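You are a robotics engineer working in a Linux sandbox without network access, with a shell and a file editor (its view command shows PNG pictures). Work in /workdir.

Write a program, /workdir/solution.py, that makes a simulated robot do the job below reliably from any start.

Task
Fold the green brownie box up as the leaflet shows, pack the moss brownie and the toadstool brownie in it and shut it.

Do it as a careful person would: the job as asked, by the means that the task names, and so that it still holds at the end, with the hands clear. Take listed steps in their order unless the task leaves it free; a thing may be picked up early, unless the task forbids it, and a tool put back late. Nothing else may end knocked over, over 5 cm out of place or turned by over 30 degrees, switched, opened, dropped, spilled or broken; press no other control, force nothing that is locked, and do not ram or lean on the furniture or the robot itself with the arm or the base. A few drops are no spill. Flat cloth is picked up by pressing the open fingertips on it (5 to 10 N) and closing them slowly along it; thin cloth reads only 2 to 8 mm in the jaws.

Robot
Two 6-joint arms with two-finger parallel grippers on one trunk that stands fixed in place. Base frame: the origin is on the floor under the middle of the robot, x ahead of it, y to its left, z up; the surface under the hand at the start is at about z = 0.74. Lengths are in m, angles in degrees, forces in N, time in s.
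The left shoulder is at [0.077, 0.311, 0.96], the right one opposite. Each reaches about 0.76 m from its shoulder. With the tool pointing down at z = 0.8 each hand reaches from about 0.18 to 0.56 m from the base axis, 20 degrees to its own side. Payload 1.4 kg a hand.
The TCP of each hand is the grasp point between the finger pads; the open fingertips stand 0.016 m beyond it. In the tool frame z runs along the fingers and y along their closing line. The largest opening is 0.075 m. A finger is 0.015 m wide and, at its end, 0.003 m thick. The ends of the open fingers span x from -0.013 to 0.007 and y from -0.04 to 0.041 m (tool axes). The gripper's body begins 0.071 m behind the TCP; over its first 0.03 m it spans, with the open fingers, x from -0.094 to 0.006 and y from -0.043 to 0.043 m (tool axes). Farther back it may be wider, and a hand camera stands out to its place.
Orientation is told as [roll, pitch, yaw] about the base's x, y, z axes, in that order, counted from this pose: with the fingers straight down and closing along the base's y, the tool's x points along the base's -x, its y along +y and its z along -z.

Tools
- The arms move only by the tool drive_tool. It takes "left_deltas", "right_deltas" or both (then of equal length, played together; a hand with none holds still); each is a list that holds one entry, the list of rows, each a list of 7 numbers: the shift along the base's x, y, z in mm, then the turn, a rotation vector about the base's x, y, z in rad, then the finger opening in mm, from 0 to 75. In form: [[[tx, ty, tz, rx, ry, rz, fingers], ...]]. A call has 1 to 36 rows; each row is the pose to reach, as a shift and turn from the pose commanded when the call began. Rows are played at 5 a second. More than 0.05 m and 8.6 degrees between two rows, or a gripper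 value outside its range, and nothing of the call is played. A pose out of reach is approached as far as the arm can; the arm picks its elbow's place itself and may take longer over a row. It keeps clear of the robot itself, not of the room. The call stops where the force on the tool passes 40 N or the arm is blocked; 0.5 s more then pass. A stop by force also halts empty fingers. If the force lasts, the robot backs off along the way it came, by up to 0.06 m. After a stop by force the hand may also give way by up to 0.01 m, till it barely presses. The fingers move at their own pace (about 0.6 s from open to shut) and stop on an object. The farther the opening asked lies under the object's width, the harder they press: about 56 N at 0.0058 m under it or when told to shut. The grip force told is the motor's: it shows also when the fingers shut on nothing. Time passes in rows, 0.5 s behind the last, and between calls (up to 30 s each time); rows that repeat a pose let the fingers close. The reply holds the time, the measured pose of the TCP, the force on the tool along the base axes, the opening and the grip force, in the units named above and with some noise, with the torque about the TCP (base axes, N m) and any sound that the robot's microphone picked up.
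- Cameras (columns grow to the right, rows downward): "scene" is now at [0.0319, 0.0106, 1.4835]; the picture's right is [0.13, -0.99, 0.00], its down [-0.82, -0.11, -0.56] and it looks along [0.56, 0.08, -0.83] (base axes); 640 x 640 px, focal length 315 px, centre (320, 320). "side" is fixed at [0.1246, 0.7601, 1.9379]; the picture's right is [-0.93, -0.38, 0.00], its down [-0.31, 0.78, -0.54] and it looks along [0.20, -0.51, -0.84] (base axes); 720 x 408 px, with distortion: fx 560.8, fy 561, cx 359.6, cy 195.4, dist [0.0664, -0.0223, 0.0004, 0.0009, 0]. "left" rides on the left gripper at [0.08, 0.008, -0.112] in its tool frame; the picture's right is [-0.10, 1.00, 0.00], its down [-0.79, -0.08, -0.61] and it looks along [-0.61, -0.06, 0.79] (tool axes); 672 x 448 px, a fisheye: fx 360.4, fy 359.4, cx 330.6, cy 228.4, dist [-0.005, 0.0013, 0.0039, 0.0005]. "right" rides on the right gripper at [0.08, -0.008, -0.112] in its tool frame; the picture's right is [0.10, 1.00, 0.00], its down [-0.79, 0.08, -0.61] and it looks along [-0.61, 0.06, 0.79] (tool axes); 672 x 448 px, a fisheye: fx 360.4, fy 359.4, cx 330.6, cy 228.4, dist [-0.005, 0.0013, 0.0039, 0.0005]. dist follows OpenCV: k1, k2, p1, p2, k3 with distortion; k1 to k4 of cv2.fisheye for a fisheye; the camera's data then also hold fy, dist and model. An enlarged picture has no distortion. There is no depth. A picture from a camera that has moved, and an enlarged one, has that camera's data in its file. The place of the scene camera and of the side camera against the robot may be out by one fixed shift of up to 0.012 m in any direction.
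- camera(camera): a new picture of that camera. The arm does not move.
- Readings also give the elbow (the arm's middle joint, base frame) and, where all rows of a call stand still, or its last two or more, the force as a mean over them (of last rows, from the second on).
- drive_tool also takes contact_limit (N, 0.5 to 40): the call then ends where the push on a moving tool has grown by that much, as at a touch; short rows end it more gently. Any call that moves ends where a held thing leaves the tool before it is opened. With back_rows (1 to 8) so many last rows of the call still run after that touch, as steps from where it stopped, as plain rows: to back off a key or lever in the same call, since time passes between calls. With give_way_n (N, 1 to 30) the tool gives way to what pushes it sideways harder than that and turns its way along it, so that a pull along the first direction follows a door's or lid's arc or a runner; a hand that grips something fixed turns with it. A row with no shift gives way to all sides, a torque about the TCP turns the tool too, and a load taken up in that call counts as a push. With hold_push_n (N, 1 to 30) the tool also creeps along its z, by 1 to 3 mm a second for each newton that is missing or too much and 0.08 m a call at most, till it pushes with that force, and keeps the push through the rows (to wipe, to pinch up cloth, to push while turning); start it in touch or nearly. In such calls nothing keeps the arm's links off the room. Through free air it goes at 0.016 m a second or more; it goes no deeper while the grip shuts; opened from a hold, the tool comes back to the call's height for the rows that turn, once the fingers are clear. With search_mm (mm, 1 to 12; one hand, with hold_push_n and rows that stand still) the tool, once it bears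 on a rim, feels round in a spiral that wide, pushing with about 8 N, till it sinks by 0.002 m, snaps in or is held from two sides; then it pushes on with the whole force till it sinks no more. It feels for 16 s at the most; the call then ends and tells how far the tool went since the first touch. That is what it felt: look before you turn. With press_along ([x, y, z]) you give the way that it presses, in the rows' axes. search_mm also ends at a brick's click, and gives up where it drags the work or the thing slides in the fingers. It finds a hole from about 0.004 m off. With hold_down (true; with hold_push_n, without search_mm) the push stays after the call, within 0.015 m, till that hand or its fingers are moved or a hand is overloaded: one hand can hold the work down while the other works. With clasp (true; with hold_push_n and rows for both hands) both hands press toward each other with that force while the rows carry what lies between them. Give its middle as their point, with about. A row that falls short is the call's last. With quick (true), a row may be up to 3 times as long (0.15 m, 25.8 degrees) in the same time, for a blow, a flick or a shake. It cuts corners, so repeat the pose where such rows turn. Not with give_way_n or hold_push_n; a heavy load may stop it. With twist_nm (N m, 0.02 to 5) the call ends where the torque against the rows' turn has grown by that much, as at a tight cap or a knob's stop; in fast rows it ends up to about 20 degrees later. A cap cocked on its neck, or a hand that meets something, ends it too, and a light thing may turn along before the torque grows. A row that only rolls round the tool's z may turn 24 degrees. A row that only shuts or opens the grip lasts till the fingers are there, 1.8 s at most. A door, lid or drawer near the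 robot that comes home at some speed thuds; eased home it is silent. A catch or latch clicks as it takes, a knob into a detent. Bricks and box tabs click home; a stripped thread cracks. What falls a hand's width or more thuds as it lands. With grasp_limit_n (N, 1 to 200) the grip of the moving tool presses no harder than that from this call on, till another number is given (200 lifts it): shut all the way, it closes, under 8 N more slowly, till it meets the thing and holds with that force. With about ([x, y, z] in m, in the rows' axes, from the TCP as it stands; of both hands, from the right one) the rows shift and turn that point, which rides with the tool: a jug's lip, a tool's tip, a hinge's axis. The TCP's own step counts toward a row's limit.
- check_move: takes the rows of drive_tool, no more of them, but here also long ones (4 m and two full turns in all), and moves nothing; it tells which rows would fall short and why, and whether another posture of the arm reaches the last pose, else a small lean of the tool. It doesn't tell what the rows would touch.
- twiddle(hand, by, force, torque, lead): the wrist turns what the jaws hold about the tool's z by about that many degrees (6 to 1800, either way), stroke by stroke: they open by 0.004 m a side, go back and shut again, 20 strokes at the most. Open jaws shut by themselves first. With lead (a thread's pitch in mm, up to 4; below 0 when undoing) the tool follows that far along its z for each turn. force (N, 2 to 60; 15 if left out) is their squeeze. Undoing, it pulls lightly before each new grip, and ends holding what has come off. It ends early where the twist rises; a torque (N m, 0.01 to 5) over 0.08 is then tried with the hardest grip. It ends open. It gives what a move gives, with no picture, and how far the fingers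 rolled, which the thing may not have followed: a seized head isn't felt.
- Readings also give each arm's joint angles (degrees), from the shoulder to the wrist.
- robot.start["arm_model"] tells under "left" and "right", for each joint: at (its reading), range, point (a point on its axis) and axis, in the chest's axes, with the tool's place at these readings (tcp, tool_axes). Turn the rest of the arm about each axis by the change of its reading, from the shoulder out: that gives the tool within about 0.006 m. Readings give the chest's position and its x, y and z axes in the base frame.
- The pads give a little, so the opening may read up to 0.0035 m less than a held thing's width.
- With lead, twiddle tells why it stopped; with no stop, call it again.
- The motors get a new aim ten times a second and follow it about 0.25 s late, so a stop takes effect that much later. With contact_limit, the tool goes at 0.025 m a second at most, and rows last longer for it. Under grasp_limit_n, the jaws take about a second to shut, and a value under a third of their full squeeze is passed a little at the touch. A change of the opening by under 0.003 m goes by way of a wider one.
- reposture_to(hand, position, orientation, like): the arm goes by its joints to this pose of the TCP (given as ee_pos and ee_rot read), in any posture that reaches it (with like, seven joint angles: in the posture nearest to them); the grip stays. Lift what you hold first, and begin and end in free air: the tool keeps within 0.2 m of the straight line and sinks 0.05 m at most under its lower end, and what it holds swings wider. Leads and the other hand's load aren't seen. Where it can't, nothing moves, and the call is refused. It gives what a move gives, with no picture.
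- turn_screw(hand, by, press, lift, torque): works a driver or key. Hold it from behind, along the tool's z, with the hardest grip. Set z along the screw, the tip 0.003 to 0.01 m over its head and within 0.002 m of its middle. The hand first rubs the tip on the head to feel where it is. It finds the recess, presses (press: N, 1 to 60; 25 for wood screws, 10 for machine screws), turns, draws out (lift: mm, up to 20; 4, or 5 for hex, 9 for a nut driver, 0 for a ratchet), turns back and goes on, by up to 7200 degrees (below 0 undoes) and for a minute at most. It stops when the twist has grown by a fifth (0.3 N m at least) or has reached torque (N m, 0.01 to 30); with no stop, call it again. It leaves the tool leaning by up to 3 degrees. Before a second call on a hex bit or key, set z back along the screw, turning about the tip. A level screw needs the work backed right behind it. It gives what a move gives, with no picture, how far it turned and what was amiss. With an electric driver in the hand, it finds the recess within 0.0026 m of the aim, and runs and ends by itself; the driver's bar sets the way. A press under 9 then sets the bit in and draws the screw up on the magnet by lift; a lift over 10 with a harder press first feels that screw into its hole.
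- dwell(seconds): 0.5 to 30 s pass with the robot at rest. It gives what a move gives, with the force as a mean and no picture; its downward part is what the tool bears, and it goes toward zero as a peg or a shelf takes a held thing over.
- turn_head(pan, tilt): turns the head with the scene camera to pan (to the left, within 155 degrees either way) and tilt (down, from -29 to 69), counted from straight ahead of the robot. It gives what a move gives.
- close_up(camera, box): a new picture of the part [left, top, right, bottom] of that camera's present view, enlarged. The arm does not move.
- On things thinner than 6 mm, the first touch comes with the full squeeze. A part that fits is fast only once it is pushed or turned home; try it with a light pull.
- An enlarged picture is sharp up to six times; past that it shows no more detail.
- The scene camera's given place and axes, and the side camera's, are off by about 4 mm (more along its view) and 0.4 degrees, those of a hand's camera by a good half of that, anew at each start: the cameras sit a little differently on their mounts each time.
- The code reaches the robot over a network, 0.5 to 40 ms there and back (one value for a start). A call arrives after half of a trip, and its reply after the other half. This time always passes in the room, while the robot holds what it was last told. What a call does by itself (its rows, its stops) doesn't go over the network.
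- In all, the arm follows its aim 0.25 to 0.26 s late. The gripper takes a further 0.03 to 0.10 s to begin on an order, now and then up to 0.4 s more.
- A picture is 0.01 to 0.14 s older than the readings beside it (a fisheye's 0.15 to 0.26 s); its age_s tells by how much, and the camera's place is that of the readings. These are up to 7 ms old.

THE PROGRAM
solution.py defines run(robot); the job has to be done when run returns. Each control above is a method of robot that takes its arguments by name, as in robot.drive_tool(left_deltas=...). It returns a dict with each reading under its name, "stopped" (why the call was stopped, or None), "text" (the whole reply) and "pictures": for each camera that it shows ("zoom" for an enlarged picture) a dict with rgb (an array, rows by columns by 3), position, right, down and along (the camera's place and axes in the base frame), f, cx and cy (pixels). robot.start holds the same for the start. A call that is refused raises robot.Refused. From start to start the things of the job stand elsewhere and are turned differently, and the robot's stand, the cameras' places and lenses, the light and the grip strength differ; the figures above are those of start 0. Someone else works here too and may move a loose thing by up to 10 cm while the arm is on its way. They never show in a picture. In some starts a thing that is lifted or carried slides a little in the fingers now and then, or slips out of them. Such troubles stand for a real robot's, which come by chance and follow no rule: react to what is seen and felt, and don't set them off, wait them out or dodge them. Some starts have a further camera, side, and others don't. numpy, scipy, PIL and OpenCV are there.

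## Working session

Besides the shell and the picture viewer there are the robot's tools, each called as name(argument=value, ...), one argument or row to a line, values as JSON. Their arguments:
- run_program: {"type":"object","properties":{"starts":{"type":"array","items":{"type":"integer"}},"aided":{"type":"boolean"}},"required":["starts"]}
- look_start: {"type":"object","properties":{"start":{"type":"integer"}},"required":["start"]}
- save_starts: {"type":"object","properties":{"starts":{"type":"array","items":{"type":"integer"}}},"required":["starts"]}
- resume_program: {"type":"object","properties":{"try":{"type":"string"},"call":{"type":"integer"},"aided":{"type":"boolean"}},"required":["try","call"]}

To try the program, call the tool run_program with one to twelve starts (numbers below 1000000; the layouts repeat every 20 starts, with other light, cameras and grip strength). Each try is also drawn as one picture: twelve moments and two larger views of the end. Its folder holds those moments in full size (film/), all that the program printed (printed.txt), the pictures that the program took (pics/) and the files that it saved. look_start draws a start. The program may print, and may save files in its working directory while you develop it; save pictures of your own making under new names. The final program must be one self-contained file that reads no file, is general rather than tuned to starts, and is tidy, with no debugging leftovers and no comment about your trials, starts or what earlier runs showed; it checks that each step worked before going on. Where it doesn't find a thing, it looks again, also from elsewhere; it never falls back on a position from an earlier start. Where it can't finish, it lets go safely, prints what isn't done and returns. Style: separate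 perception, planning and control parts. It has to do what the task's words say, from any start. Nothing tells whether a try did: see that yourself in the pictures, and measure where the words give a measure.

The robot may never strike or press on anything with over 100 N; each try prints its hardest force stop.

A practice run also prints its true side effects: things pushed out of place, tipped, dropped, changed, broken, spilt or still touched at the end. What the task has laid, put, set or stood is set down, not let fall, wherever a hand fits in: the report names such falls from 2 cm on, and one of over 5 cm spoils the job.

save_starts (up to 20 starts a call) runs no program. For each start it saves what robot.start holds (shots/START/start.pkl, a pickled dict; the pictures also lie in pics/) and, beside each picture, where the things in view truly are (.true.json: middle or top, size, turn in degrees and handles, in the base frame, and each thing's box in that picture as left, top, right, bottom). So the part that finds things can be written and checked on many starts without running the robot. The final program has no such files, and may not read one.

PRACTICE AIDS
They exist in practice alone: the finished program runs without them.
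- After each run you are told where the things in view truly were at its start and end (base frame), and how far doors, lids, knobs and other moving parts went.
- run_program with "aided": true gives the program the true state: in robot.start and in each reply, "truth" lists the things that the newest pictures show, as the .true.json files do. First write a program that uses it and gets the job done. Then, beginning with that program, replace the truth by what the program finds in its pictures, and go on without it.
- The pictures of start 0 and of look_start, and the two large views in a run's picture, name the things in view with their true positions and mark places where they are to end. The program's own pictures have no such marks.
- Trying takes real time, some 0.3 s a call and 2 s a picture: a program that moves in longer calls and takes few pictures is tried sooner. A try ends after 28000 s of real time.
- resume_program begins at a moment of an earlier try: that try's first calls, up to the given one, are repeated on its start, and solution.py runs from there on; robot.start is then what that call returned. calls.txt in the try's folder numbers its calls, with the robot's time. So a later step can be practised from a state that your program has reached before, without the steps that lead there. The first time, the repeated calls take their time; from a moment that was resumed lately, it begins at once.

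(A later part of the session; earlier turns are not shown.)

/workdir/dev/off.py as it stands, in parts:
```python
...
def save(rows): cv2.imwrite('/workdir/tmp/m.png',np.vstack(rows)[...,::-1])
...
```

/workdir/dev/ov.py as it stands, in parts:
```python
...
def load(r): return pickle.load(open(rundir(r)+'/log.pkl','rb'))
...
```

```bash
cd /workdir; sed -n 345,395p runs/065_start6707/calls.txt | tr '\n' ';'; echo; ls runs/065_start6707/pics | grep png | tail -32 | tr '\n' ' '; echo; cat runs/065_start11217/printed.txt;  ls runs/065_start11217/pics | grep png | tail -40 | tr '\n' ' '; cat dev/mont.py; for r in runs/06[0-4]*; do grep -H "jaws left.*(0,3)" $r/log.txt | sed 's/runs.//; s/.log.txt//' | tr '\n' ' '; echo; done
```

```text
345 598.5 s drive_tool;346 601.8 s drive_tool;347 606.7 s drive_tool;348 607.7 s dwell;349 607.8 s camera;350 609.3 s drive_tool;351 610.2 s drive_tool;352 611.8 s drive_tool;353 613.5 s drive_tool;354 615.4 s drive_tool;355 620.3 s drive_tool;356 621.3 s dwell;357 621.3 s close_up;358 622.7 s turn_head;359 623.7 s dwell;360 623.7 s camera;361 623.8 s close_up;362 624.7 s drive_tool;363 625.7 s dwell;364 625.7 s close_up;365 627.1 s turn_head;366 628.1 s dwell;367 628.1 s camera;368 628.1 s close_up;369 630.5 s drive_tool;370 631.5 s dwell;371 631.5 s camera;372 632.5 s drive_tool;373 633.8 s drive_tool;374 637.0 s drive_tool;375 641.7 s drive_tool;376 642.7 s dwell;377 642.7 s camera;378 644.2 s drive_tool;379 645.1 s drive_tool;380 646.1 s drive_tool;381 648.1 s drive_tool;382 649.8 s drive_tool;383 651.9 s drive_tool;384 657.1 s drive_tool;385 658.1 s dwell;386 658.1 s close_up;387 659.4 s turn_head;388 660.4 s dwell;389 660.4 s camera;390 660.5 s close_up;391 664.7 s drive_tool;392 665.7 s dwell;393 665.7 s camera;394 666.9 s drive_tool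;395 670.4 s drive_tool;
358_zoom.png 359_left.png 362_right.png 373_zoom.png 374_right.png 381_zoom.png 384_scene.png 385_zoom.png 388_left.png 394_left.png 402_zoom.png 405_scene.png 406_zoom.png 409_zoom.png 412_scene.png 413_zoom.png 416_left.png 422_left.png 431_zoom.png 434_scene.png 435_zoom.png 438_left.png 444_zoom.png 445_left.png 446_right.png 451_zoom.png 452_left.png 455_zoom.png 456_left.png 460_zoom.png 461_left.png 471_zoom.png 
Trying to pack the moss brownie: stopped in row 5 (left hand): the held thing left the tool; the commanded pose is now the measured one
The box is folded, packed and shut.
327_zoom.png 328_left.png 331_right.png 342_zoom.png 343_right.png 347_zoom.png 348_left.png 351_right.png 363_zoom.png 364_right.png 371_zoom.png 374_scene.png 375_zoom.png 378_left.png 386_left.png 403_zoom.png 404_left.png 405_right.png 408_zoom.png 411_scene.png 412_zoom.png 415_zoom.png 418_scene.png 419_zoom.png 422_left.png 430_left.png 439_zoom.png 443_scene.png 444_zoom.png 447_left.png 453_zoom.png 454_left.png 455_right.png 460_zoom.png 461_left.png 464_zoom.png 465_left.png 470_zoom.png 471_left.png 481_zoom.png import sys,glob,numpy as np
from PIL import Image, ImageDraw
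# mont.py run pattern cols size [first last]
run,pat,cols,size=sys.argv[1],sys.argv[2],int(sys.argv[3]),int(sys.argv[4])
d=sorted(glob.glob(f'runs/{run}*'))[-1] if run!='last' else sorted(glob.glob('runs/*'))[-1]
fs=sorted(sum([glob.glob(f'{d}/pics/*{p}*.png') for p in pat.split(',')],[]))
if len(sys.argv)>5: fs=[f for f in fs if int(sys.argv[5])<=int(f.split('/')[-1].split('_')[0])<=int(sys.argv[6])]
ims=[]
for f in fs:
    I=Image.open(f).convert('RGB'); a=np.array(I).astype(float); a=255*np.clip(a/np.percentile(a,99),0,1)**0.8
    I=Image.fromarray(a.astype(np.uint8)); I=I.resize((size,size*I.height//I.width),Image.LANCZOS)
    ImageDraw.Draw(I).text((3,3),f.split('/')[-1][:-4],fill='red'); ims.append(I)
h=max(i.height for i in ims)
M=Image.new('RGB',(cols*size,h*((len(ims)+cols-1)//cols)))
for k,I in enumerate(ims): M.paste(I,(k%cols*size,k//cols*h))
M.save('tmp/m.png'); print(d,len(ims))
060_start141:377 645s   jaws left 72.0->43.9 (0,3) 060_start141:406 681s   jaws left 70.9->43.2 (0,3) 
060_start142:321 570s   jaws left 72.0->43.8 (0,3) 060_start142:349 605s   jaws left 72.0->41.0 (0,3) 
060_start146:321 570s   jaws left 71.8->43.7 (0,3) 060_start146:350 608s   jaws left 72.2->43.7 (0,3) 
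060_start147:366 643s   jaws left 72.0->44.0 (0,3) 060_start147:395 679s   jaws left 70.6->43.1 (0,3) 
060_start148:330 580s   jaws left 72.0->43.8 (0,3) 060_start148:360 617s   jaws left 72.0->43.8 (0,3) 
060_start149:330 583s   jaws left 71.7->43.7 (0,3) 060_start149:360 621s   jaws left 70.6->44.5 (0,3) 
060_start151:319 569s   jaws left 72.0->43.7 (0,3) 060_start151:349 607s   jaws left 71.0->44.5 (0,3) 
060_start153:333 581s   jaws left 72.0->44.0 (0,3) 060_start153:362 618s   jaws left 72.0->44.2 (0,3) 
060_start154:354 619s   jaws left 72.1->43.9 (0,3) 060_start154:381 654s   jaws left 70.7->42.8 (0,3) 
060_start158:311 561s   jaws left 71.7->43.8 (0,3) 060_start158:342 599s   jaws left 71.0->43.2 (0,3) 
060_start160:322 587s   jaws left 72.1->44.8 (0,3) 060_start160:352 626s   jaws left 70.3->42.3 (0,3) 
060_start165:341 600s   jaws left 72.0->41.3 (0,3) 060_start165:369 637s   jaws left 72.0->43.8 (0,3) 


063_start153:349 605s   jaws left 72.0->44.2 (0,3) 063_start153:378 642s   jaws left 72.0->44.2 (0,3) 
064_start163:329 581s   jaws left 72.0->43.8 (0,3) 064_start163:356 616s   jaws left 72.0->43.8 (0,3) 
064_start164:330 582s   jaws left 74.2->43.5 (0,3) 064_start164:359 619s   jaws left 72.0->44.2 (0,3) 
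064_start170:341 604s   jaws left 74.5->43.3 (0,3) 064_start170:368 638s   jaws left 72.1->43.9 (0,3) 
064_start172:372 649s   jaws left 74.6->44.6 (0,3) 064_start172:399 683s   jaws left 70.9->42.9 (0,3) 
064_start175:357 641s   jaws left 71.8->41.7 (0,3) 064_start175:386 677s   jaws left 70.7->42.8 (0,3) 
064_start176:364 637s   jaws left 72.0->43.8 (0,3) 064_start176:395 677s   jaws left 72.0->44.7 (0,3) 
064_start177:389 675s   jaws left 71.8->44.8 (0,3) 064_start177:420 713s   jaws left 71.1->42.9 (0,3) 
064_start179:347 607s   jaws left 71.7->43.9 (0,3) 064_start179:378 646s   jaws left 71.1->42.8 (0,3) 
064_start180:358 633s   jaws left 72.0->42.8 (0,3) 064_start180:389 672s   jaws left 70.8->42.8 (0,3) 
064_start181:362 627s   jaws left 72.2->44.0 (0,3) 064_start181:393 665s   jaws left 70.7->42.9 (0,3) 
064_start187:363 634s   jaws left 72.0->44.0 (0,3) 064_start187:393 672s   jaws left 72.0->43.0 (0,3) 
064_start189:358 624s   jaws left 71.6->43.6 (0,3) 064_start189:388 663s   jaws left 72.0->42.4 (0,3) 
```

```bash
cd /workdir; python3 dev/mont.py 065_start6707 zoom,left 4 480 381 438; cp tmp/m.png tmp/a.png; python3 dev/mont.py 065_start11217 zoom,left 4 480 371 447; cp tmp/m.png tmp/b.png
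```

```text
runs/065_start6707 13
runs/065_start11217 15
```

View /workdir/tmp/a.png

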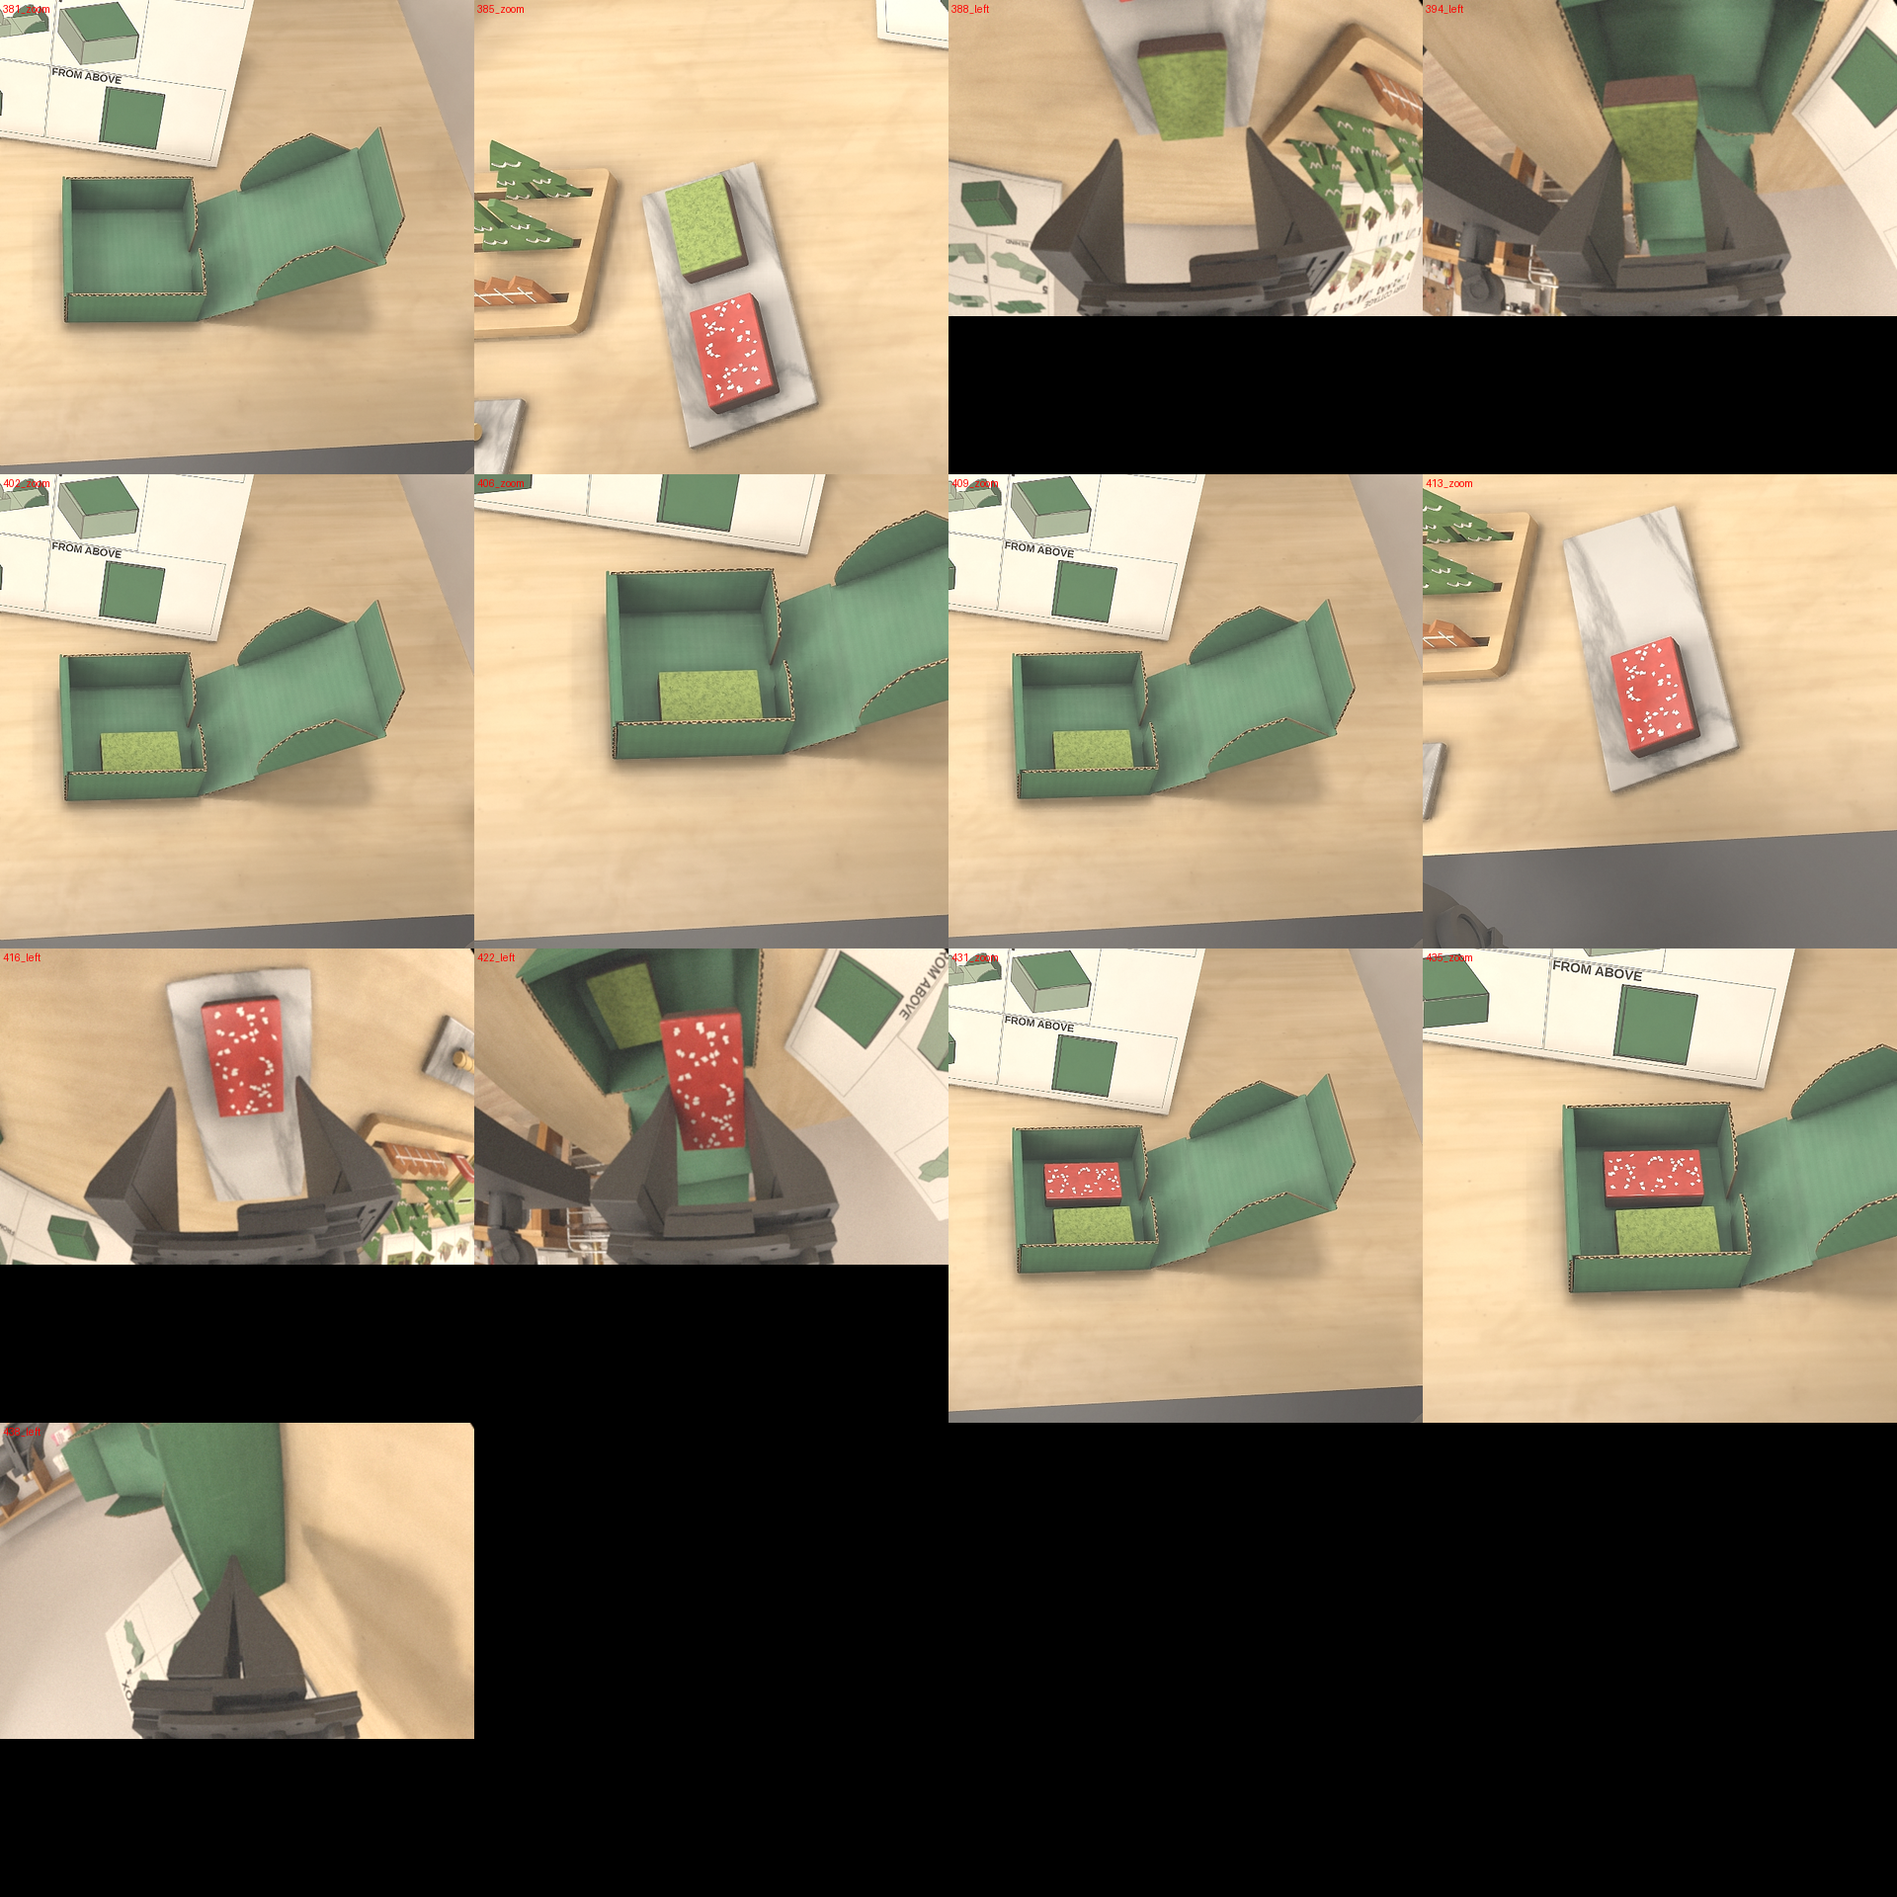

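View /workdir/tmp/b.png

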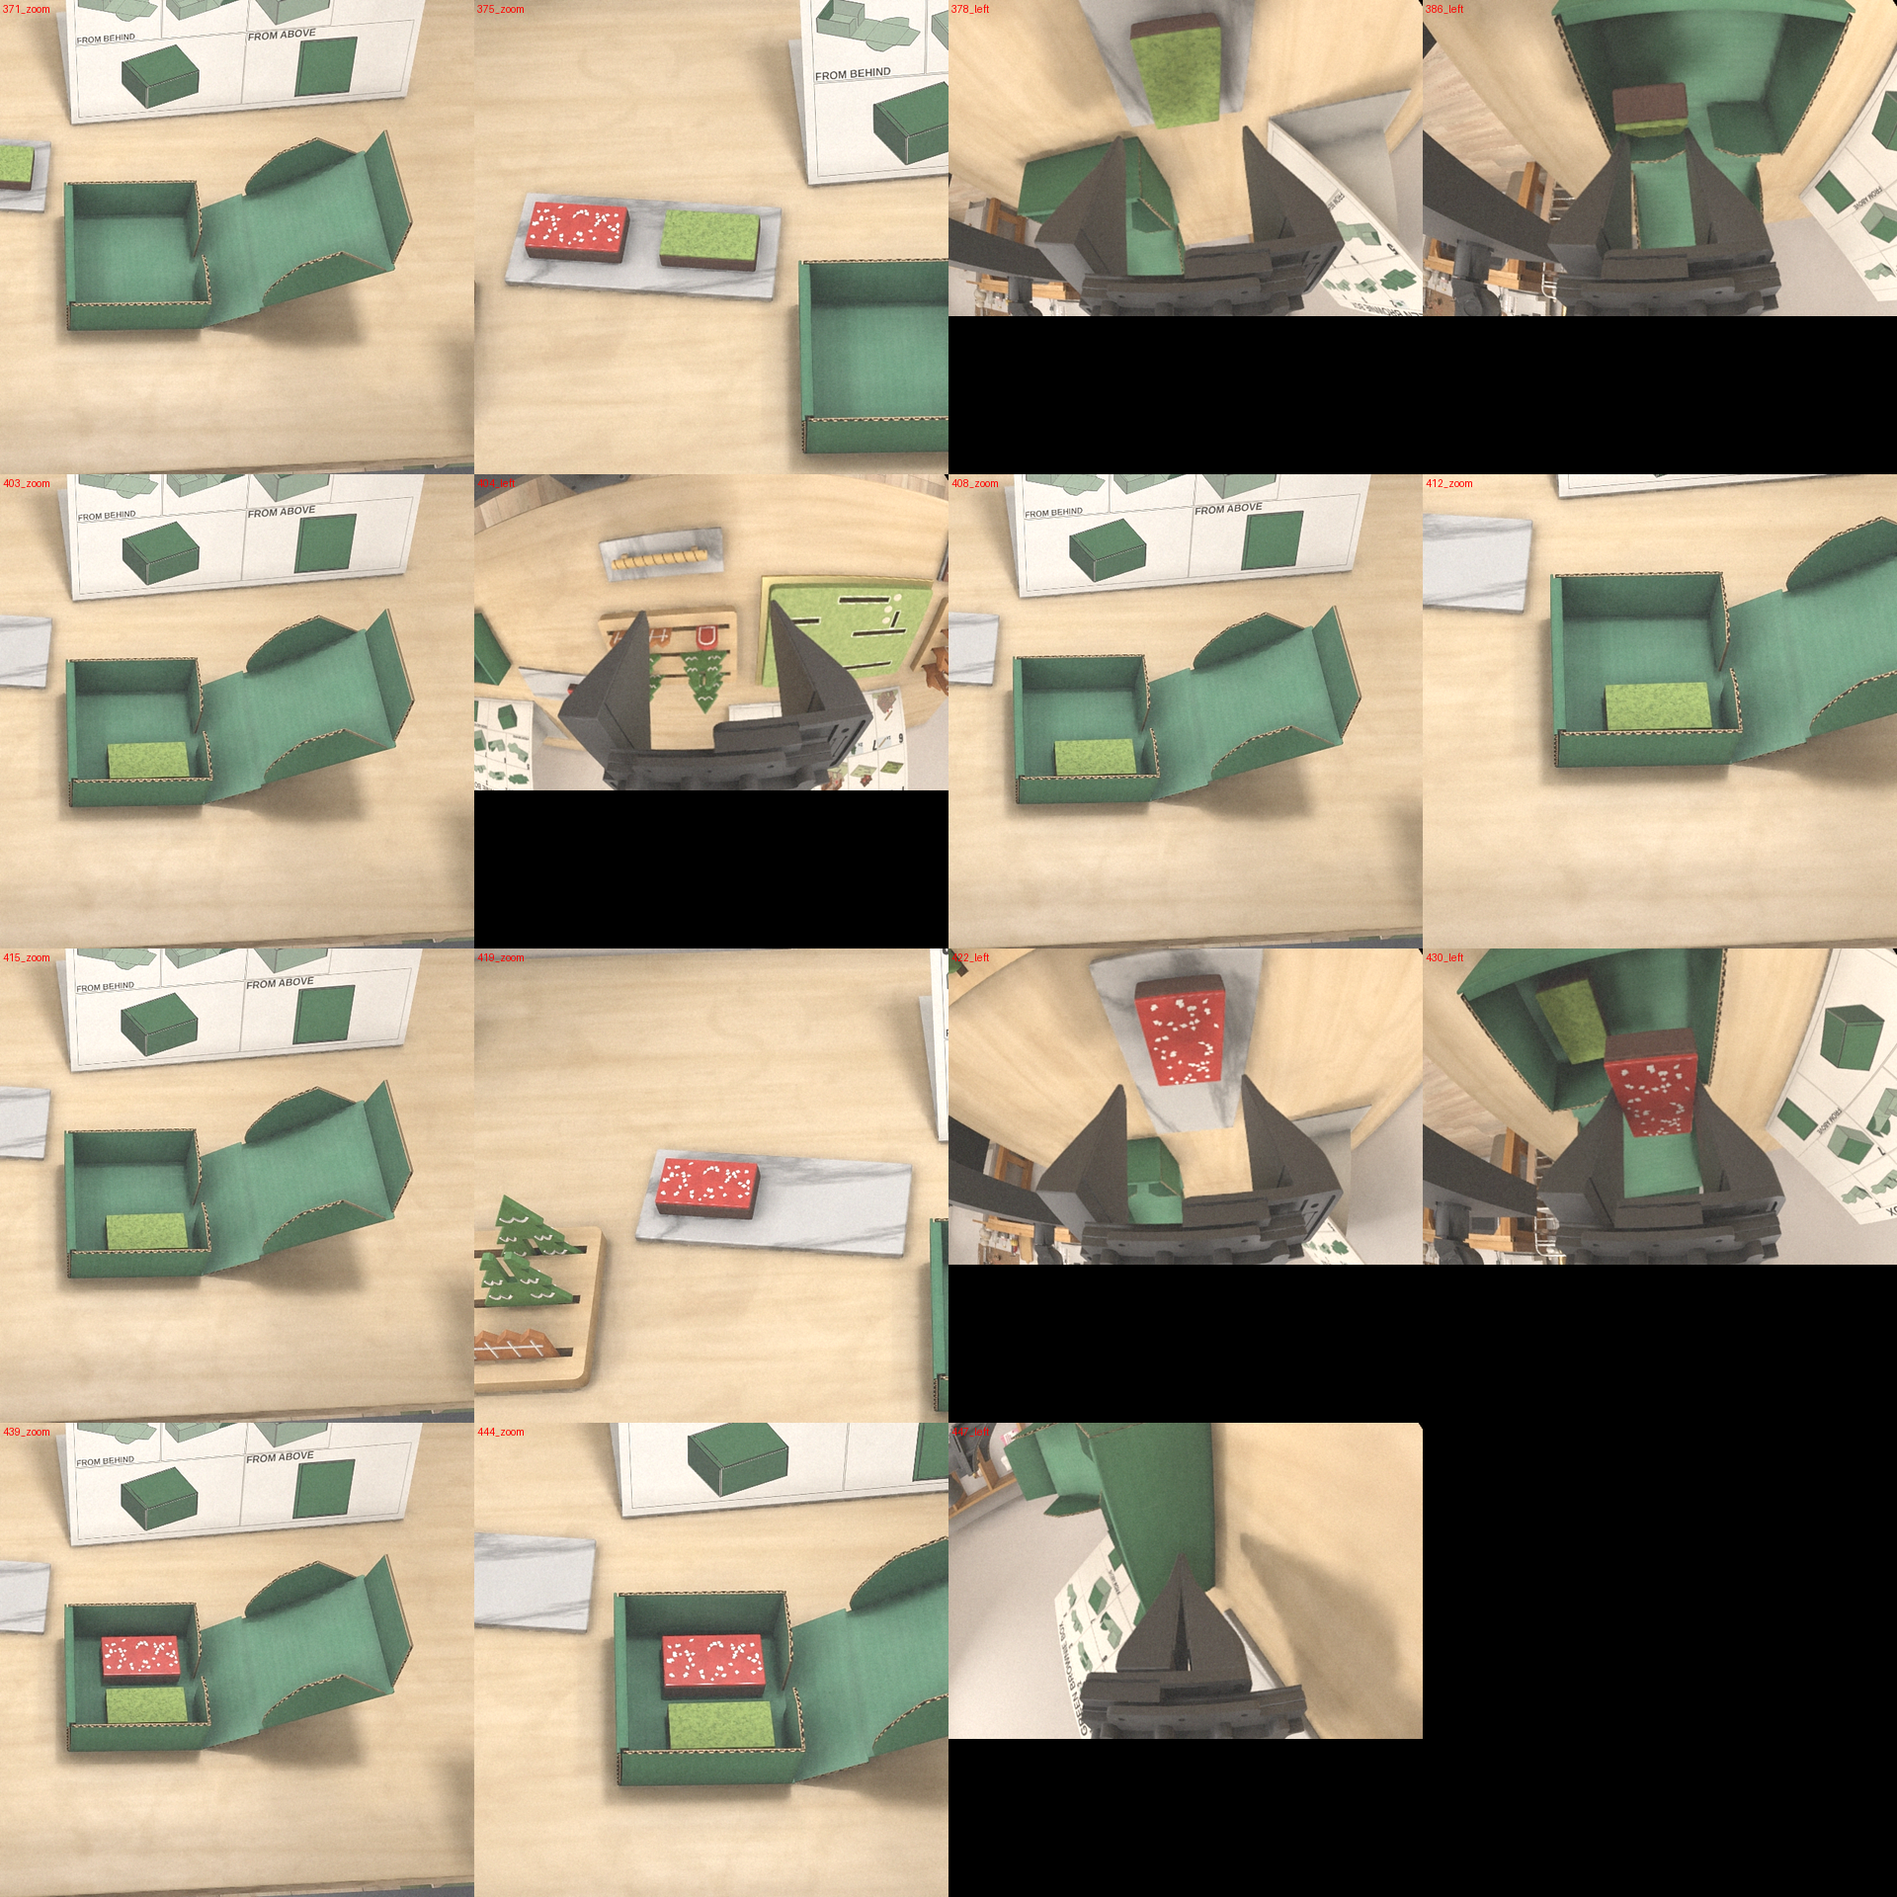

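```bash
cd /workdir; cat > dev/grips.py <<'E'
import sys,glob,pickle
for r in sorted(sum([glob.glob('runs/'+p) for p in sys.argv[1:]],[])):
    try: d=pickle.load(open(r+'/log.pkl','rb'))
    except Exception as e: continue
    on=False; out=''; t0=0
    for n,name,k,rep,wh in d['calls']:
        if 'carry' in wh and name=='drive_tool' and k.get('grasp_limit_n'): on=True; out='%s %d (%.1fs):'%(r[5:],n,rep['clock']-t0)
        if 'clock' in rep: t0=rep['clock']
        if on and 'left_finger_gap' in rep:
            out+=' %.1f/%.1f'%(rep['left_finger_gap']*1000,rep['left_grip_force'])+('S' if rep.get('stopped') else '')
            if rep['left_finger_gap']>.05 or rep['left_finger_gap']<.02: print(out); on=False
E
python3 dev/grips.py '06[04]*' '05[45]*'; for s in 2301 3402 4504; do cat runs/065_start$s/printed.txt | cut -c1-120; done
```

```text
054_start102 321 (0.7s): 41.6/5.9 41.6/5.1 41.6/4.6 41.6/5.3 41.6/5.8 56.4/0.1
054_start102 349 (0.7s): 41.3/5.4 41.3/5.5 41.3/5.1 41.3/5.5 41.3/5.3 41.3/5.0 56.1/0.1
054_start107 351 (2.9s): 40.9/5.7 42.0/5.8S 41.6/4.7 41.6/5.0 41.6/5.0 41.6/4.8 41.6/5.1 41.6/4.4 56.7/0.0
054_start107 379 (2.9s): 42.0/15.2 43.7/0.0S 41.3/4.6 41.3/5.0 41.3/4.8 41.3/4.4 56.3/0.0
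054_start107 408 (0.7s): 41.6/4.5 41.6/4.7 41.6/4.9 41.6/4.4 41.6/4.5 41.6/4.7 41.6/4.5 55.6/0.1
054_start107 438 (2.7s): 40.9/6.6 43.7/1.3S 41.6/4.7 41.6/4.7 41.6/4.8 41.6/4.5 56.3/0.1
054_start107 464 (2.9s): 41.3/8.0 43.7/0.0S 41.6/4.4 41.6/4.6 41.6/4.7 41.6/4.9 56.7/0.0
054_start107 492 (3.1s): 39.2/7.7 44.1/0.0S 41.6/3.7 41.6/3.0 41.6/3.4 41.6/3.2 56.3/0.1
054_start107 518 (2.7s): 40.9/3.7 41.3/4.1S 41.3/3.7 41.3/3.4 41.3/4.2 40.9/3.6 40.9/3.3 40.9/3.3 56.0/0.0
054_start107 547 (1.2s): 39.9/5.0 41.6/3.3 41.6/3.5 41.6/3.0 41.6/3.4 41.6/3.7 41.6/2.7 56.3/0.0
054_start109 391 (0.8s): 41.4/5.4 41.4/4.8 41.4/4.8 41.4/4.7 41.4/5.1 55.5/0.1
054_start109 421 (1.2s): 41.6/4.9 41.6/5.2 41.6/4.4 41.6/5.0 41.6/5.1 41.6/5.3 41.6/5.1 55.5/0.0
054_start111 336 (2.7s): 41.6/7.2 41.2/5.6 41.2/5.5 41.2/5.7 41.2/5.9 41.2/5.4 41.2/5.0 56.2/0.1
054_start111 368 (0.7s): 41.6/5.4 41.6/4.3 41.6/4.9 41.6/4.6 41.6/4.3 41.6/4.7 41.6/5.0 55.7/0.0
054_start117 357 (2.7s): 41.2/6.2 41.2/5.8 41.2/5.7 41.2/6.5 41.2/5.1 41.2/5.9 41.2/6.0 56.2/0.0
054_start117 388 (2.9s): 41.8/4.8 41.8/4.4 41.8/4.9 41.8/5.0 41.8/5.3 41.8/4.9 55.6/0.0
054_start118 340 (0.7s): 41.9/3.2 41.9/3.8 41.9/4.4 41.9/3.8 41.9/4.5 41.9/4.1 41.9/4.4 55.9/0.0
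054_start118 371 (2.9s): 40.9/5.2 43.9/0.0S 41.9/4.6 41.9/5.1 41.9/4.9 41.9/4.8 56.8/0.1
054_start118 400 (0.8s): 40.5/5.3 41.4/4.4 41.4/4.3 41.4/4.6 41.6/3.7 55.4/0.1
054_start120 342 (1.3s): 48.3/0.0 40.8/0.9 41.1/1.9 41.1/1.6 41.1/2.5 56.1/0.0
054_start120 368 (6.0s): 41.4/1.3 41.4/0.6 41.4/0.8 41.4/0.7 41.4/1.4 56.4/0.0
054_start120 394 (2.9s): 41.1/0.4 41.1/0.6 41.1/0.7 41.1/0.3 41.1/1.3 56.1/0.0
054_start120 420 (3.0s): 41.1/0.6 41.1/0.7 41.1/0.5 41.1/1.1 41.1/0.8 56.1/0.1
054_start120 446 (3.0s): 41.1/0.7 41.1/0.9 41.1/0.7 41.1/1.2 41.1/0.7 56.1/0.0
054_start120 471 (2.9s): 41.1/1.2 41.1/1.0 41.1/1.1 41.1/1.0 41.1/0.8 56.1/0.0
054_start120 497 (0.7s): 41.1/0.9 41.1/1.2 41.1/1.0 41.1/0.7 41.1/1.4 56.1/0.1
054_start120 524 (2.9s): 41.1/0.5 41.1/1.1 41.1/0.4 41.1/0.7 41.1/0.8 56.1/0.1
054_start121 357 (2.7s): 42.9/12.1 41.4/5.4 41.4/5.5 41.4/6.0 41.4/4.7 41.4/5.7 41.4/5.1 56.2/0.1
054_start121 389 (0.7s): 41.8/5.1 41.8/4.6 41.8/4.7 41.8/4.8 41.8/4.6 41.8/4.4 41.8/4.2 55.9/0.1
054_start126 321 (1.3s): 41.8/5.2 41.6/4.6 41.6/5.1 41.6/5.2 41.6/5.1 41.6/5.0 41.6/5.2 55.6/0.1
054_start126 352 (0.8s): 39.9/5.9 41.4/3.5 41.4/3.5 41.4/3.9 41.4/3.8 41.4/3.2 41.4/3.2 56.3/0.0
054_start134 407 (3.1s): 36.8/28.5 41.0/0.9S 41.0/0.4 41.0/0.9 41.0/1.1 41.0/0.9 55.8/0.1
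054_start134 433 (3.9s): 40.5/1.6 40.5/0.9 40.5/0.7 40.5/1.3 40.5/1.0 55.5/0.1
054_start134 460 (2.9s): 41.3/1.2 41.3/1.1 41.3/1.8 41.3/0.6 41.1/1.0 56.2/0.1
054_start134 485 (2.9s): 41.3/1.4 41.4/2.2 41.4/2.2 41.4/1.8 41.4/2.7 56.3/0.0
054_start134 510 (3.0s): 41.3/1.2 41.3/0.6 41.3/0.5 41.3/1.2 41.3/0.9 56.2/0.0
060_start141 377 (3.2s): 43.9/3.0 43.9/2.8 43.9/2.5 43.9/2.8 43.9/2.9 55.9/0.1
060_start141 406 (2.9s): 43.2/2.8 43.3/3.4 43.3/3.3 43.3/3.4 43.3/3.2 43.3/3.7 43.3/3.5 56.1/0.0
060_start142 321 (3.5s): 43.8/3.1 43.8/2.8 43.8/2.9 43.8/3.0 43.8/2.9 43.8/3.1 55.7/0.1
060_start142 349 (3.4s): 41.0/5.9 41.0/5.7 41.0/5.8 41.0/5.6 41.0/5.2 41.0/5.8 56.0/0.0
060_start146 321 (3.1s): 43.7/2.9 43.7/3.5 43.7/3.0 43.7/2.6 43.7/3.0 43.7/3.0 43.7/3.3 55.9/0.2
060_start146 350 (3.5s): 43.7/3.4 43.7/3.0 43.7/2.6 43.7/2.5 43.7/2.7 43.7/2.3 43.7/2.3 55.9/0.0
060_start147 366 (2.9s): 44.0/3.3 44.0/2.9 44.0/2.9 44.0/2.6 44.0/2.6 44.0/2.3 44.0/2.5 56.0/0.1
060_start147 395 (2.9s): 43.1/3.7 43.1/3.5 43.1/3.2 43.1/3.7 43.1/4.0 43.1/3.9 42.8/3.2 56.0/0.0
060_start148 330 (3.1s): 43.8/2.9 43.8/2.5 43.8/3.1 43.8/3.0 43.8/2.9 43.8/2.6 43.8/2.5 55.8/0.0
060_start148 360 (3.1s): 43.8/3.1 43.8/3.4 43.8/2.8 43.8/2.8 43.8/2.6 43.8/2.2 43.8/3.2 55.8/0.1
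060_start149 330 (3.1s): 43.7/3.1 43.7/2.5 43.7/2.8 43.7/3.1 43.7/2.5 43.7/2.9 55.7/0.0
060_start149 360 (2.9s): 44.5/1.8 44.5/2.3 44.5/1.6 44.5/2.3 44.5/2.0 44.5/2.6 44.5/2.5 55.4/0.1
060_start151 319 (3.1s): 43.7/2.7 43.7/2.6 43.7/2.9 43.7/3.0 43.7/2.9 43.7/3.0 55.6/0.0
060_start151 349 (3.5s): 44.5/2.8 44.5/2.6 44.5/2.7 44.5/2.5 44.5/2.7 44.5/2.7 44.5/2.2 56.4/0.0
060_start153 333 (3.1s): 44.0/2.8 43.7/3.3 43.7/2.4 43.7/2.7 43.7/3.1 56.0/0.6
060_start153 362 (3.1s): 44.2/3.0 44.2/2.8 44.2/3.1 44.2/3.1 44.2/3.4 44.2/2.9 44.2/3.1 56.0/0.1
060_start154 354 (3.2s): 43.9/2.5 43.9/2.9 43.9/3.1 43.9/3.0 43.9/2.7 55.8/0.0
060_start154 381 (3.1s): 42.8/3.7 42.8/3.8 42.8/3.4 42.8/3.9 42.8/3.8 42.8/3.3 42.7/3.5 55.8/0.2
060_start158 311 (3.1s): 43.8/3.6 43.5/3.1 43.5/3.0 43.5/3.0 43.5/3.0 43.5/2.9 43.5/2.9 55.7/0.0
060_start158 342 (3.1s): 43.2/3.8 42.9/3.3 42.9/3.5 42.9/3.5 42.9/3.2 42.9/3.5 42.9/3.5 56.0/0.1
060_start160 322 (3.1s): 44.8/2.1 44.8/2.3 44.8/2.0 44.8/2.8 44.8/2.0 44.8/2.0 44.8/2.4 55.6/0.0
060_start160 352 (3.3s): 42.3/4.3 42.3/4.1 42.3/3.5 42.3/4.3 42.3/4.1 42.3/3.6 42.7/3.9 55.6/0.0
060_start165 341 (3.8s): 41.3/5.5 41.3/5.1 41.3/5.5 41.3/5.3 41.3/5.7 41.3/5.5 56.3/0.0
060_start165 369 (3.1s): 43.8/3.0 43.8/3.3 43.8/2.8 43.8/2.9 43.8/2.1 43.8/2.9 55.8/0.0
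064_start163 329 (3.2s): 43.8/3.1 43.8/2.5 43.8/2.5 43.8/3.0 43.8/3.3 55.8/0.0
064_start163 356 (3.1s): 43.8/3.1 43.8/2.6 43.8/2.1 43.8/2.6 43.8/2.8 43.8/2.6 43.8/2.7 55.8/0.1
064_start164 330 (3.3s): 43.5/3.9 43.5/3.9 43.5/3.3 43.5/3.9 43.5/3.3 56.3/0.0
064_start164 359 (3.1s): 44.2/2.6 44.2/2.8 44.2/2.6 44.2/2.4 44.2/2.9 44.2/2.8 44.2/2.2 56.0/0.0
064_start170 341 (3.1s): 43.3/3.5 43.3/2.9 43.3/3.7 43.3/2.8 43.3/2.6 56.4/0.1
064_start170 368 (3.1s): 43.9/2.7 43.9/2.6 43.9/3.2 43.9/3.4 43.9/3.5 43.9/2.3 43.9/2.5 55.9/0.2
064_start172 372 (3.3s): 44.6/2.6 44.6/2.5 44.6/2.7 44.6/2.1 44.6/1.7 56.4/0.0
064_start172 399 (3.1s): 42.9/3.6 42.9/4.0 42.9/3.9 42.9/3.4 42.9/4.0 42.9/3.8 42.9/3.0 55.8/0.0
064_start175 357 (3.6s): 41.7/5.4 41.7/4.7 41.7/4.1 41.7/4.5 41.7/5.0 41.7/4.8 41.7/4.6 55.6/0.3
064_start175 386 (3.0s): 42.8/3.5 42.8/3.2 42.8/4.1 42.8/3.8 42.8/3.6 42.8/3.8 55.8/0.1
064_start176 364 (3.2s): 43.8/2.6 43.7/2.5 43.7/2.7 43.7/2.8 43.7/2.9 43.7/2.9 43.7/2.8 55.6/0.1
064_start176 395 (3.2s): 44.7/2.8 44.5/2.1 44.5/2.6 44.5/2.4 44.5/2.0 44.5/2.4 44.5/2.4 55.5/0.0
064_start177 389 (3.2s): 44.8/2.1 41.0/6.0 41.0/5.7 41.0/5.3 41.0/6.0 41.0/5.8 41.0/5.9 55.9/0.0
064_start177 420 (2.9s): 42.9/3.6 42.9/3.3 42.9/3.7 42.9/3.7 42.9/3.6 42.9/3.4 55.9/0.1
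064_start179 347 (3.1s): 43.9/2.8 43.5/2.8 43.5/2.7 43.9/3.2 43.9/2.5 43.9/3.3 43.5/3.1 55.8/0.0
064_start179 378 (2.9s): 42.8/3.4 42.8/3.0 42.8/3.6 42.8/4.0 42.8/3.8 42.8/4.0 42.8/3.5 55.8/0.1
064_start180 358 (3.3s): 42.8/3.9 42.8/3.8 42.8/3.2 42.8/4.0 42.8/3.9 42.8/3.3 42.8/4.0 56.0/0.0
064_start180 389 (3.1s): 42.8/3.8 42.8/3.7 42.8/3.8 42.8/3.9 42.8/3.9 42.8/3.6 42.8/3.6 55.8/0.0
064_start181 362 (3.2s): 44.0/2.6 44.0/2.6 44.0/3.0 44.0/2.4 44.0/2.5 44.0/3.1 44.0/3.0 56.2/0.0
064_start181 393 (3.1s): 42.9/3.4 42.9/3.5 42.9/3.3 42.9/3.3 42.9/3.6 42.9/3.9 55.9/0.1
064_start187 363 (2.9s): 44.0/3.4 44.0/3.1 44.0/2.4 44.0/1.8 44.0/3.1 44.0/2.8 44.0/2.8 56.0/0.3
064_start187 393 (3.5s): 43.0/3.7 43.0/3.6 43.0/3.4 43.0/3.5 43.0/3.7 43.0/3.5 43.0/3.6 56.0/0.1
064_start189 358 (3.2s): 43.6/3.0 43.6/2.9 43.6/2.3 43.6/3.4 43.6/3.1 55.6/0.1
064_start189 388 (3.3s): 42.4/4.1 42.4/4.3 42.4/4.3 42.4/4.5 42.4/4.5 42.4/3.9 42.4/3.8 56.4/0.1
Trying to pack the toadstool brownie: stopped in row 10 (left hand): the held thing left the tool; the commanded pose is
The box is folded, packed and shut.
Trying to pack the toadstool brownie: stopped in row 8 (left hand): the held thing left the tool; the commanded pose is 
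The box is folded, packed and shut.
Trying to pack the moss brownie: stopped in row 11 (left hand): the held thing left the tool; the commanded pose is now 
The box is folded, packed and shut.
```

```bash
cd /workdir; ls -d runs/05[4-9]*; python3 - <<'E'
import pickle
for r,a,b in (('054_start102',318,324),('054_start107',349,354),('054_start107',377,382),('054_start120',339,345),('054_start134',405,410),('054_start126',349,355)):
    d=pickle.load(open('runs/'+r+'/log.pkl','rb'))
    for n,name,k,rep,wh in d['calls']:
        if a<=n<=b and name=='drive_tool' and 'left_deltas' in k:
            g=[round(x[6],1) for x in k['left_deltas'][0]]
            print(r[9:],n,g[:4],len(g),k.get('grasp_limit_n'),'->',round(rep['left_finger_gap']*1000,1),rep['left_grip_force'],rep['clock'],(rep['stopped'] or '')[:40])
E
for r in runs/055*; do head -c 1500 $r/printed.txt; done; ls dev/x*.py
```

```text
runs/054_start102
runs/054_start105
runs/054_start107
runs/054_start109
runs/054_start111
runs/054_start117
runs/054_start118
runs/054_start119
runs/054_start120
runs/054_start121
runs/054_start126
runs/054_start134
runs/055_start107
runs/055_start120
runs/055_start134
runs/056_start123
runs/056_start124
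runs/056_start128
runs/056_start130
runs/056_start132
runs/056_start133
runs/056_start135
runs/056_start136
runs/056_start137
runs/056_start139
runs/056_start140
runs/056_start145
runs/057_start133
runs/058_start140
runs/059_start140
102 318 [72.0, 72.0] 2 None -> 74.6 0.0 569.5 
102 319 [72.0, 72.0, 72.0, 72.0] 4 None -> 74.6 0.1 570.9 
102 320 [41.0, 41.0, 41.0] 3 8 -> 43.6 0.1 574.4 stopped in row 3 (left hand): the held t
102 321 [41.0] 1 8 -> 41.6 5.9 575.1 
102 322 [41.0, 41.0, 41.0, 41.0] 19 None -> 41.6 5.1 579.4 
107 349 [72.0, 72.0] 2 None -> 71.7 0.0 612.5 
107 350 [72.0, 72.0, 72.0, 72.0] 4 None -> 71.7 0.0 613.8 
107 351 [41.0, 41.0, 41.0] 3 8 -> 40.9 5.7 616.7 
107 352 [41.0, 41.0, 41.0, 41.0] 23 None -> 42.0 5.8 617.4 stopped in row 1 (left hand): the held t
107 377 [72.0, 72.0] 2 None -> 73.8 0.0 644.1 
107 378 [72.0, 72.0, 72.0, 72.0] 4 None -> 73.8 0.0 645.4 
107 379 [41.0, 41.0, 41.0] 3 8 -> 42.0 15.2 648.3 
107 380 [41.0, 41.0, 41.0, 41.0] 23 None -> 43.7 0.0 649.1 stopped in row 2 (left hand): the held t
120 339 [72.0, 72.0] 2 None -> 74.7 0.1 600.1 
120 340 [72.0, 72.0, 72.0, 72.0] 4 None -> 74.7 0.2 601.4 
120 341 [41.0, 41.0, 41.0] 3 8 -> 41.4 0.0 605.0 stopped in row 3 (left hand): the held t
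120 342 [41.0] 1 8 -> 48.3 0.0 606.3 
134 405 [72.0, 72.0] 2 None -> 74.6 0.0 673.7 
134 406 [72.0, 72.0, 72.0, 72.0] 4 None -> 74.6 0.1 675.1 
134 407 [41.0, 41.0, 41.0] 3 8 -> 36.8 28.5 678.2 
134 408 [41.0, 41.0, 41.0, 41.0] 22 None -> 41.0 0.9 678.9 stopped in row 1 (left hand): the held t
126 349 [72.0, 72.0] 2 None -> 72.0 0.1 609.0 
126 350 [72.0, 72.0, 72.0, 72.0] 4 None -> 72.0 0.1 610.3 
126 351 [41.0, 41.0, 41.0] 3 8 -> 43.9 0.6 613.9 stopped in row 3 (left hand): the held t
126 352 [41.0] 1 8 -> 39.9 5.9 614.7 
126 353 [41.0, 41.0, 41.0, 41.0] 16 None -> 41.4 3.5 618.5 
dev/x1.py
dev/x2.py
dev/x3.py
dev/x30.py
dev/x5.py
dev/x6.py
```

```bash
cd /workdir; for s in 2301 3402 4504; do ls runs/065_start$s/pics | grep png | tail -52 | grep left | tr '\n' ' '; echo; done; cat dev/mk.py
```

```text
308_left.png 312_left.png 318_left.png 342_left.png 362_left.png 391_left.png 399_left.png 420_left.png 439_left.png 451_left.png 459_left.png 475_left.png 482_left.png 489_left.png 493_left.png 498_left.png 
312_left.png 317_left.png 341_left.png 361_left.png 390_left.png 393_left.png 399_left.png 422_left.png 439_left.png 450_left.png 456_left.png 472_left.png 479_left.png 486_left.png 490_left.png 495_left.png 
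345_left.png 367_left.png 389_left.png 421_left.png 438_left.png 449_left.png 455_left.png 477_left.png 483_left.png 499_left.png 506_left.png 513_left.png 517_left.png 522_left.png 
# mk.py [final] [until=a,b] [maxt=N] [from=RUN:CALL]
import sys,glob,os,pickle,base64
D=os.path.dirname(os.path.abspath(__file__)); o=dict((a.split('=')+[''])[:2] for a in sys.argv[1:])
s=''.join(open(f).read() for f in sorted(glob.glob(D+'/src/*.py')))
if 'final' not in o:
    st=b''
    if 'from' in o:
        r,c=o['from'].split(':'); S=pickle.load(open(sorted(glob.glob(f'{D}/../runs/{r}*'))[0]+'/log.pkl','rb'))['states'][int(c)]; print(S['name']); st=base64.b64encode(pickle.dumps(S))
    s+=open(D+'/debug.py').read()+'UNTIL=%r; MAXT=%s; CAP=%s; STATE=%r\n'%([u for u in o.get('until','').split(',') if u],o.get('maxt',3),o.get('cap',1000),st)
    if 'extra' in o: s+=open(D+'/'+o['extra']).read()
compile(s,'s','exec'); open(D+'/../solution.py','w').write(s)
```

```bash
cd /workdir; python3 - <<'E'
import pickle
for r in ('055_start107','055_start120','055_start134'):
    d=pickle.load(open('runs/'+r+'/log.pkl','rb')); c=0
    for n,name,k,rep,wh in d['calls']:
        if name=='drive_tool' and 'left_deltas' in k and ('carry' in wh or 'pack' in wh or not wh):
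            g=[round(x[6],1) for x in k['left_deltas'][0]]
            if min(g)<55 and c<14: c+=1; print(r[9:],n,g[:3],len(g),k.get('grasp_limit_n'),'->',round(rep['left_finger_gap']*1000,1),rep['left_grip_force'],rep['clock'],(rep['stopped'] or '')[:40])
E
python3 - <<'E'
from PIL import Image, ImageDraw
import glob
L=[('2301',[391,399,420,439,451,459]),('3402',[390,399,422,439,450,456]),('4504',[421,438,449,455,477,483])]
M=Image.new('RGB',(6*320,3*214))
for j,(s,ns) in enumerate(L):
    for i,n in enumerate(ns):
        I=Image.open(f'/workdir/runs/065_start{s}/pics/{n}_left.png').convert('RGB').resize((320,214)); ImageDraw.Draw(I).text((3,3),f'{s} {n}',fill='red'); M.paste(I,(i*320,j*214))
M.save('/workdir/tmp/m.png')
E
```

```text
107 25 [0.0] 1 2 -> 45.8 3.1 21.0 
107 30 [0.0, 0.0, 0.0] 4 None -> 45.5 1.7 26.4 
107 31 [0.0, 0.0, 0.0] 6 None -> 45.5 2.1 28.1 
107 34 [0.0, 0.0, 0.0] 7 None -> 45.5 2.0 33.6 
107 47 [0.0] 1 3 -> 44.8 6.6 47.3 
107 52 [0.0, 0.0, 0.0] 4 None -> 44.1 2.9 52.6 
107 53 [0.0, 0.0, 0.0] 5 None -> 44.1 2.9 54.1 
107 56 [0.0, 0.0, 0.0] 7 None -> 44.1 2.7 59.6 
107 71 [0.0] 1 4 -> 45.8 2.0 75.0 
107 76 [0.0, 0.0, 0.0] 4 None -> 42.3 4.1 80.4 
107 77 [0.0, 0.0, 0.0] 5 None -> 42.3 4.2 81.9 
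107 80 [0.0, 0.0, 0.0] 7 None -> 42.3 4.5 87.3 
107 95 [0.0] 1 5 -> 43.7 3.8 102.6 
107 100 [0.0, 0.0, 0.0] 4 None -> 38.8 8.0 108.4 
120 23 [0.0] 1 2 -> 44.7 2.3 22.2 
120 28 [0.0, 0.0, 0.0] 4 None -> 44.4 2.8 27.7 
120 29 [0.0, 0.0, 0.0] 5 None -> 44.4 2.0 29.2 
120 32 [0.0, 0.0, 0.0] 7 None -> 44.4 2.3 34.8 
120 48 [0.0] 1 3 -> 44.1 2.6 51.5 
120 53 [0.0, 0.0, 0.0] 5 None -> 44.1 2.5 57.2 
120 54 [0.0, 0.0, 0.0] 5 None -> 44.1 2.8 58.7 
120 57 [0.0, 0.0, 0.0] 7 None -> 44.1 2.3 64.2 
120 71 [0.0] 1 4 -> 44.1 2.4 79.1 
120 76 [0.0, 0.0, 0.0] 4 None -> 44.1 2.7 84.5 
120 77 [0.0, 0.0, 0.0] 5 None -> 44.1 2.6 86.2 
120 80 [0.0, 0.0, 0.0] 7 None -> 44.1 2.2 91.7 
120 96 [0.0] 1 5 -> 42.3 4.8 109.0 
120 101 [0.0, 0.0, 0.0] 5 None -> 42.3 4.0 114.6 
134 23 [0.0] 1 2 -> 44.8 2.9 20.7 
134 28 [0.0, 0.0, 0.0] 4 None -> 44.5 2.2 26.0 
134 29 [0.0, 0.0, 0.0] 5 None -> 44.5 2.0 27.5 
134 32 [0.0, 0.0, 0.0] 7 None -> 44.5 2.3 33.0 
134 45 [0.0] 1 3 -> 43.0 4.0 46.6 
134 50 [0.0, 0.0, 0.0] 3 None -> 42.9 3.1 51.7 
134 51 [0.0, 0.0, 0.0] 5 None -> 42.9 3.3 53.2 
134 54 [0.0, 0.0, 0.0] 7 None -> 42.9 3.6 58.7 
134 68 [0.0] 1 4 -> 44.5 9.3 73.0 
134 73 [0.0, 0.0, 0.0] 3 None -> 43.2 3.4 78.1 
134 74 [0.0, 0.0, 0.0] 5 None -> 43.2 3.5 79.6 
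134 77 [0.0, 0.0, 0.0] 7 None -> 43.0 3.0 85.1 
134 93 [0.0] 1 5 -> 43.8 4.6 101.3 
134 98 [0.0, 0.0, 0.0] 4 None -> 43.4 3.3 106.7 
```

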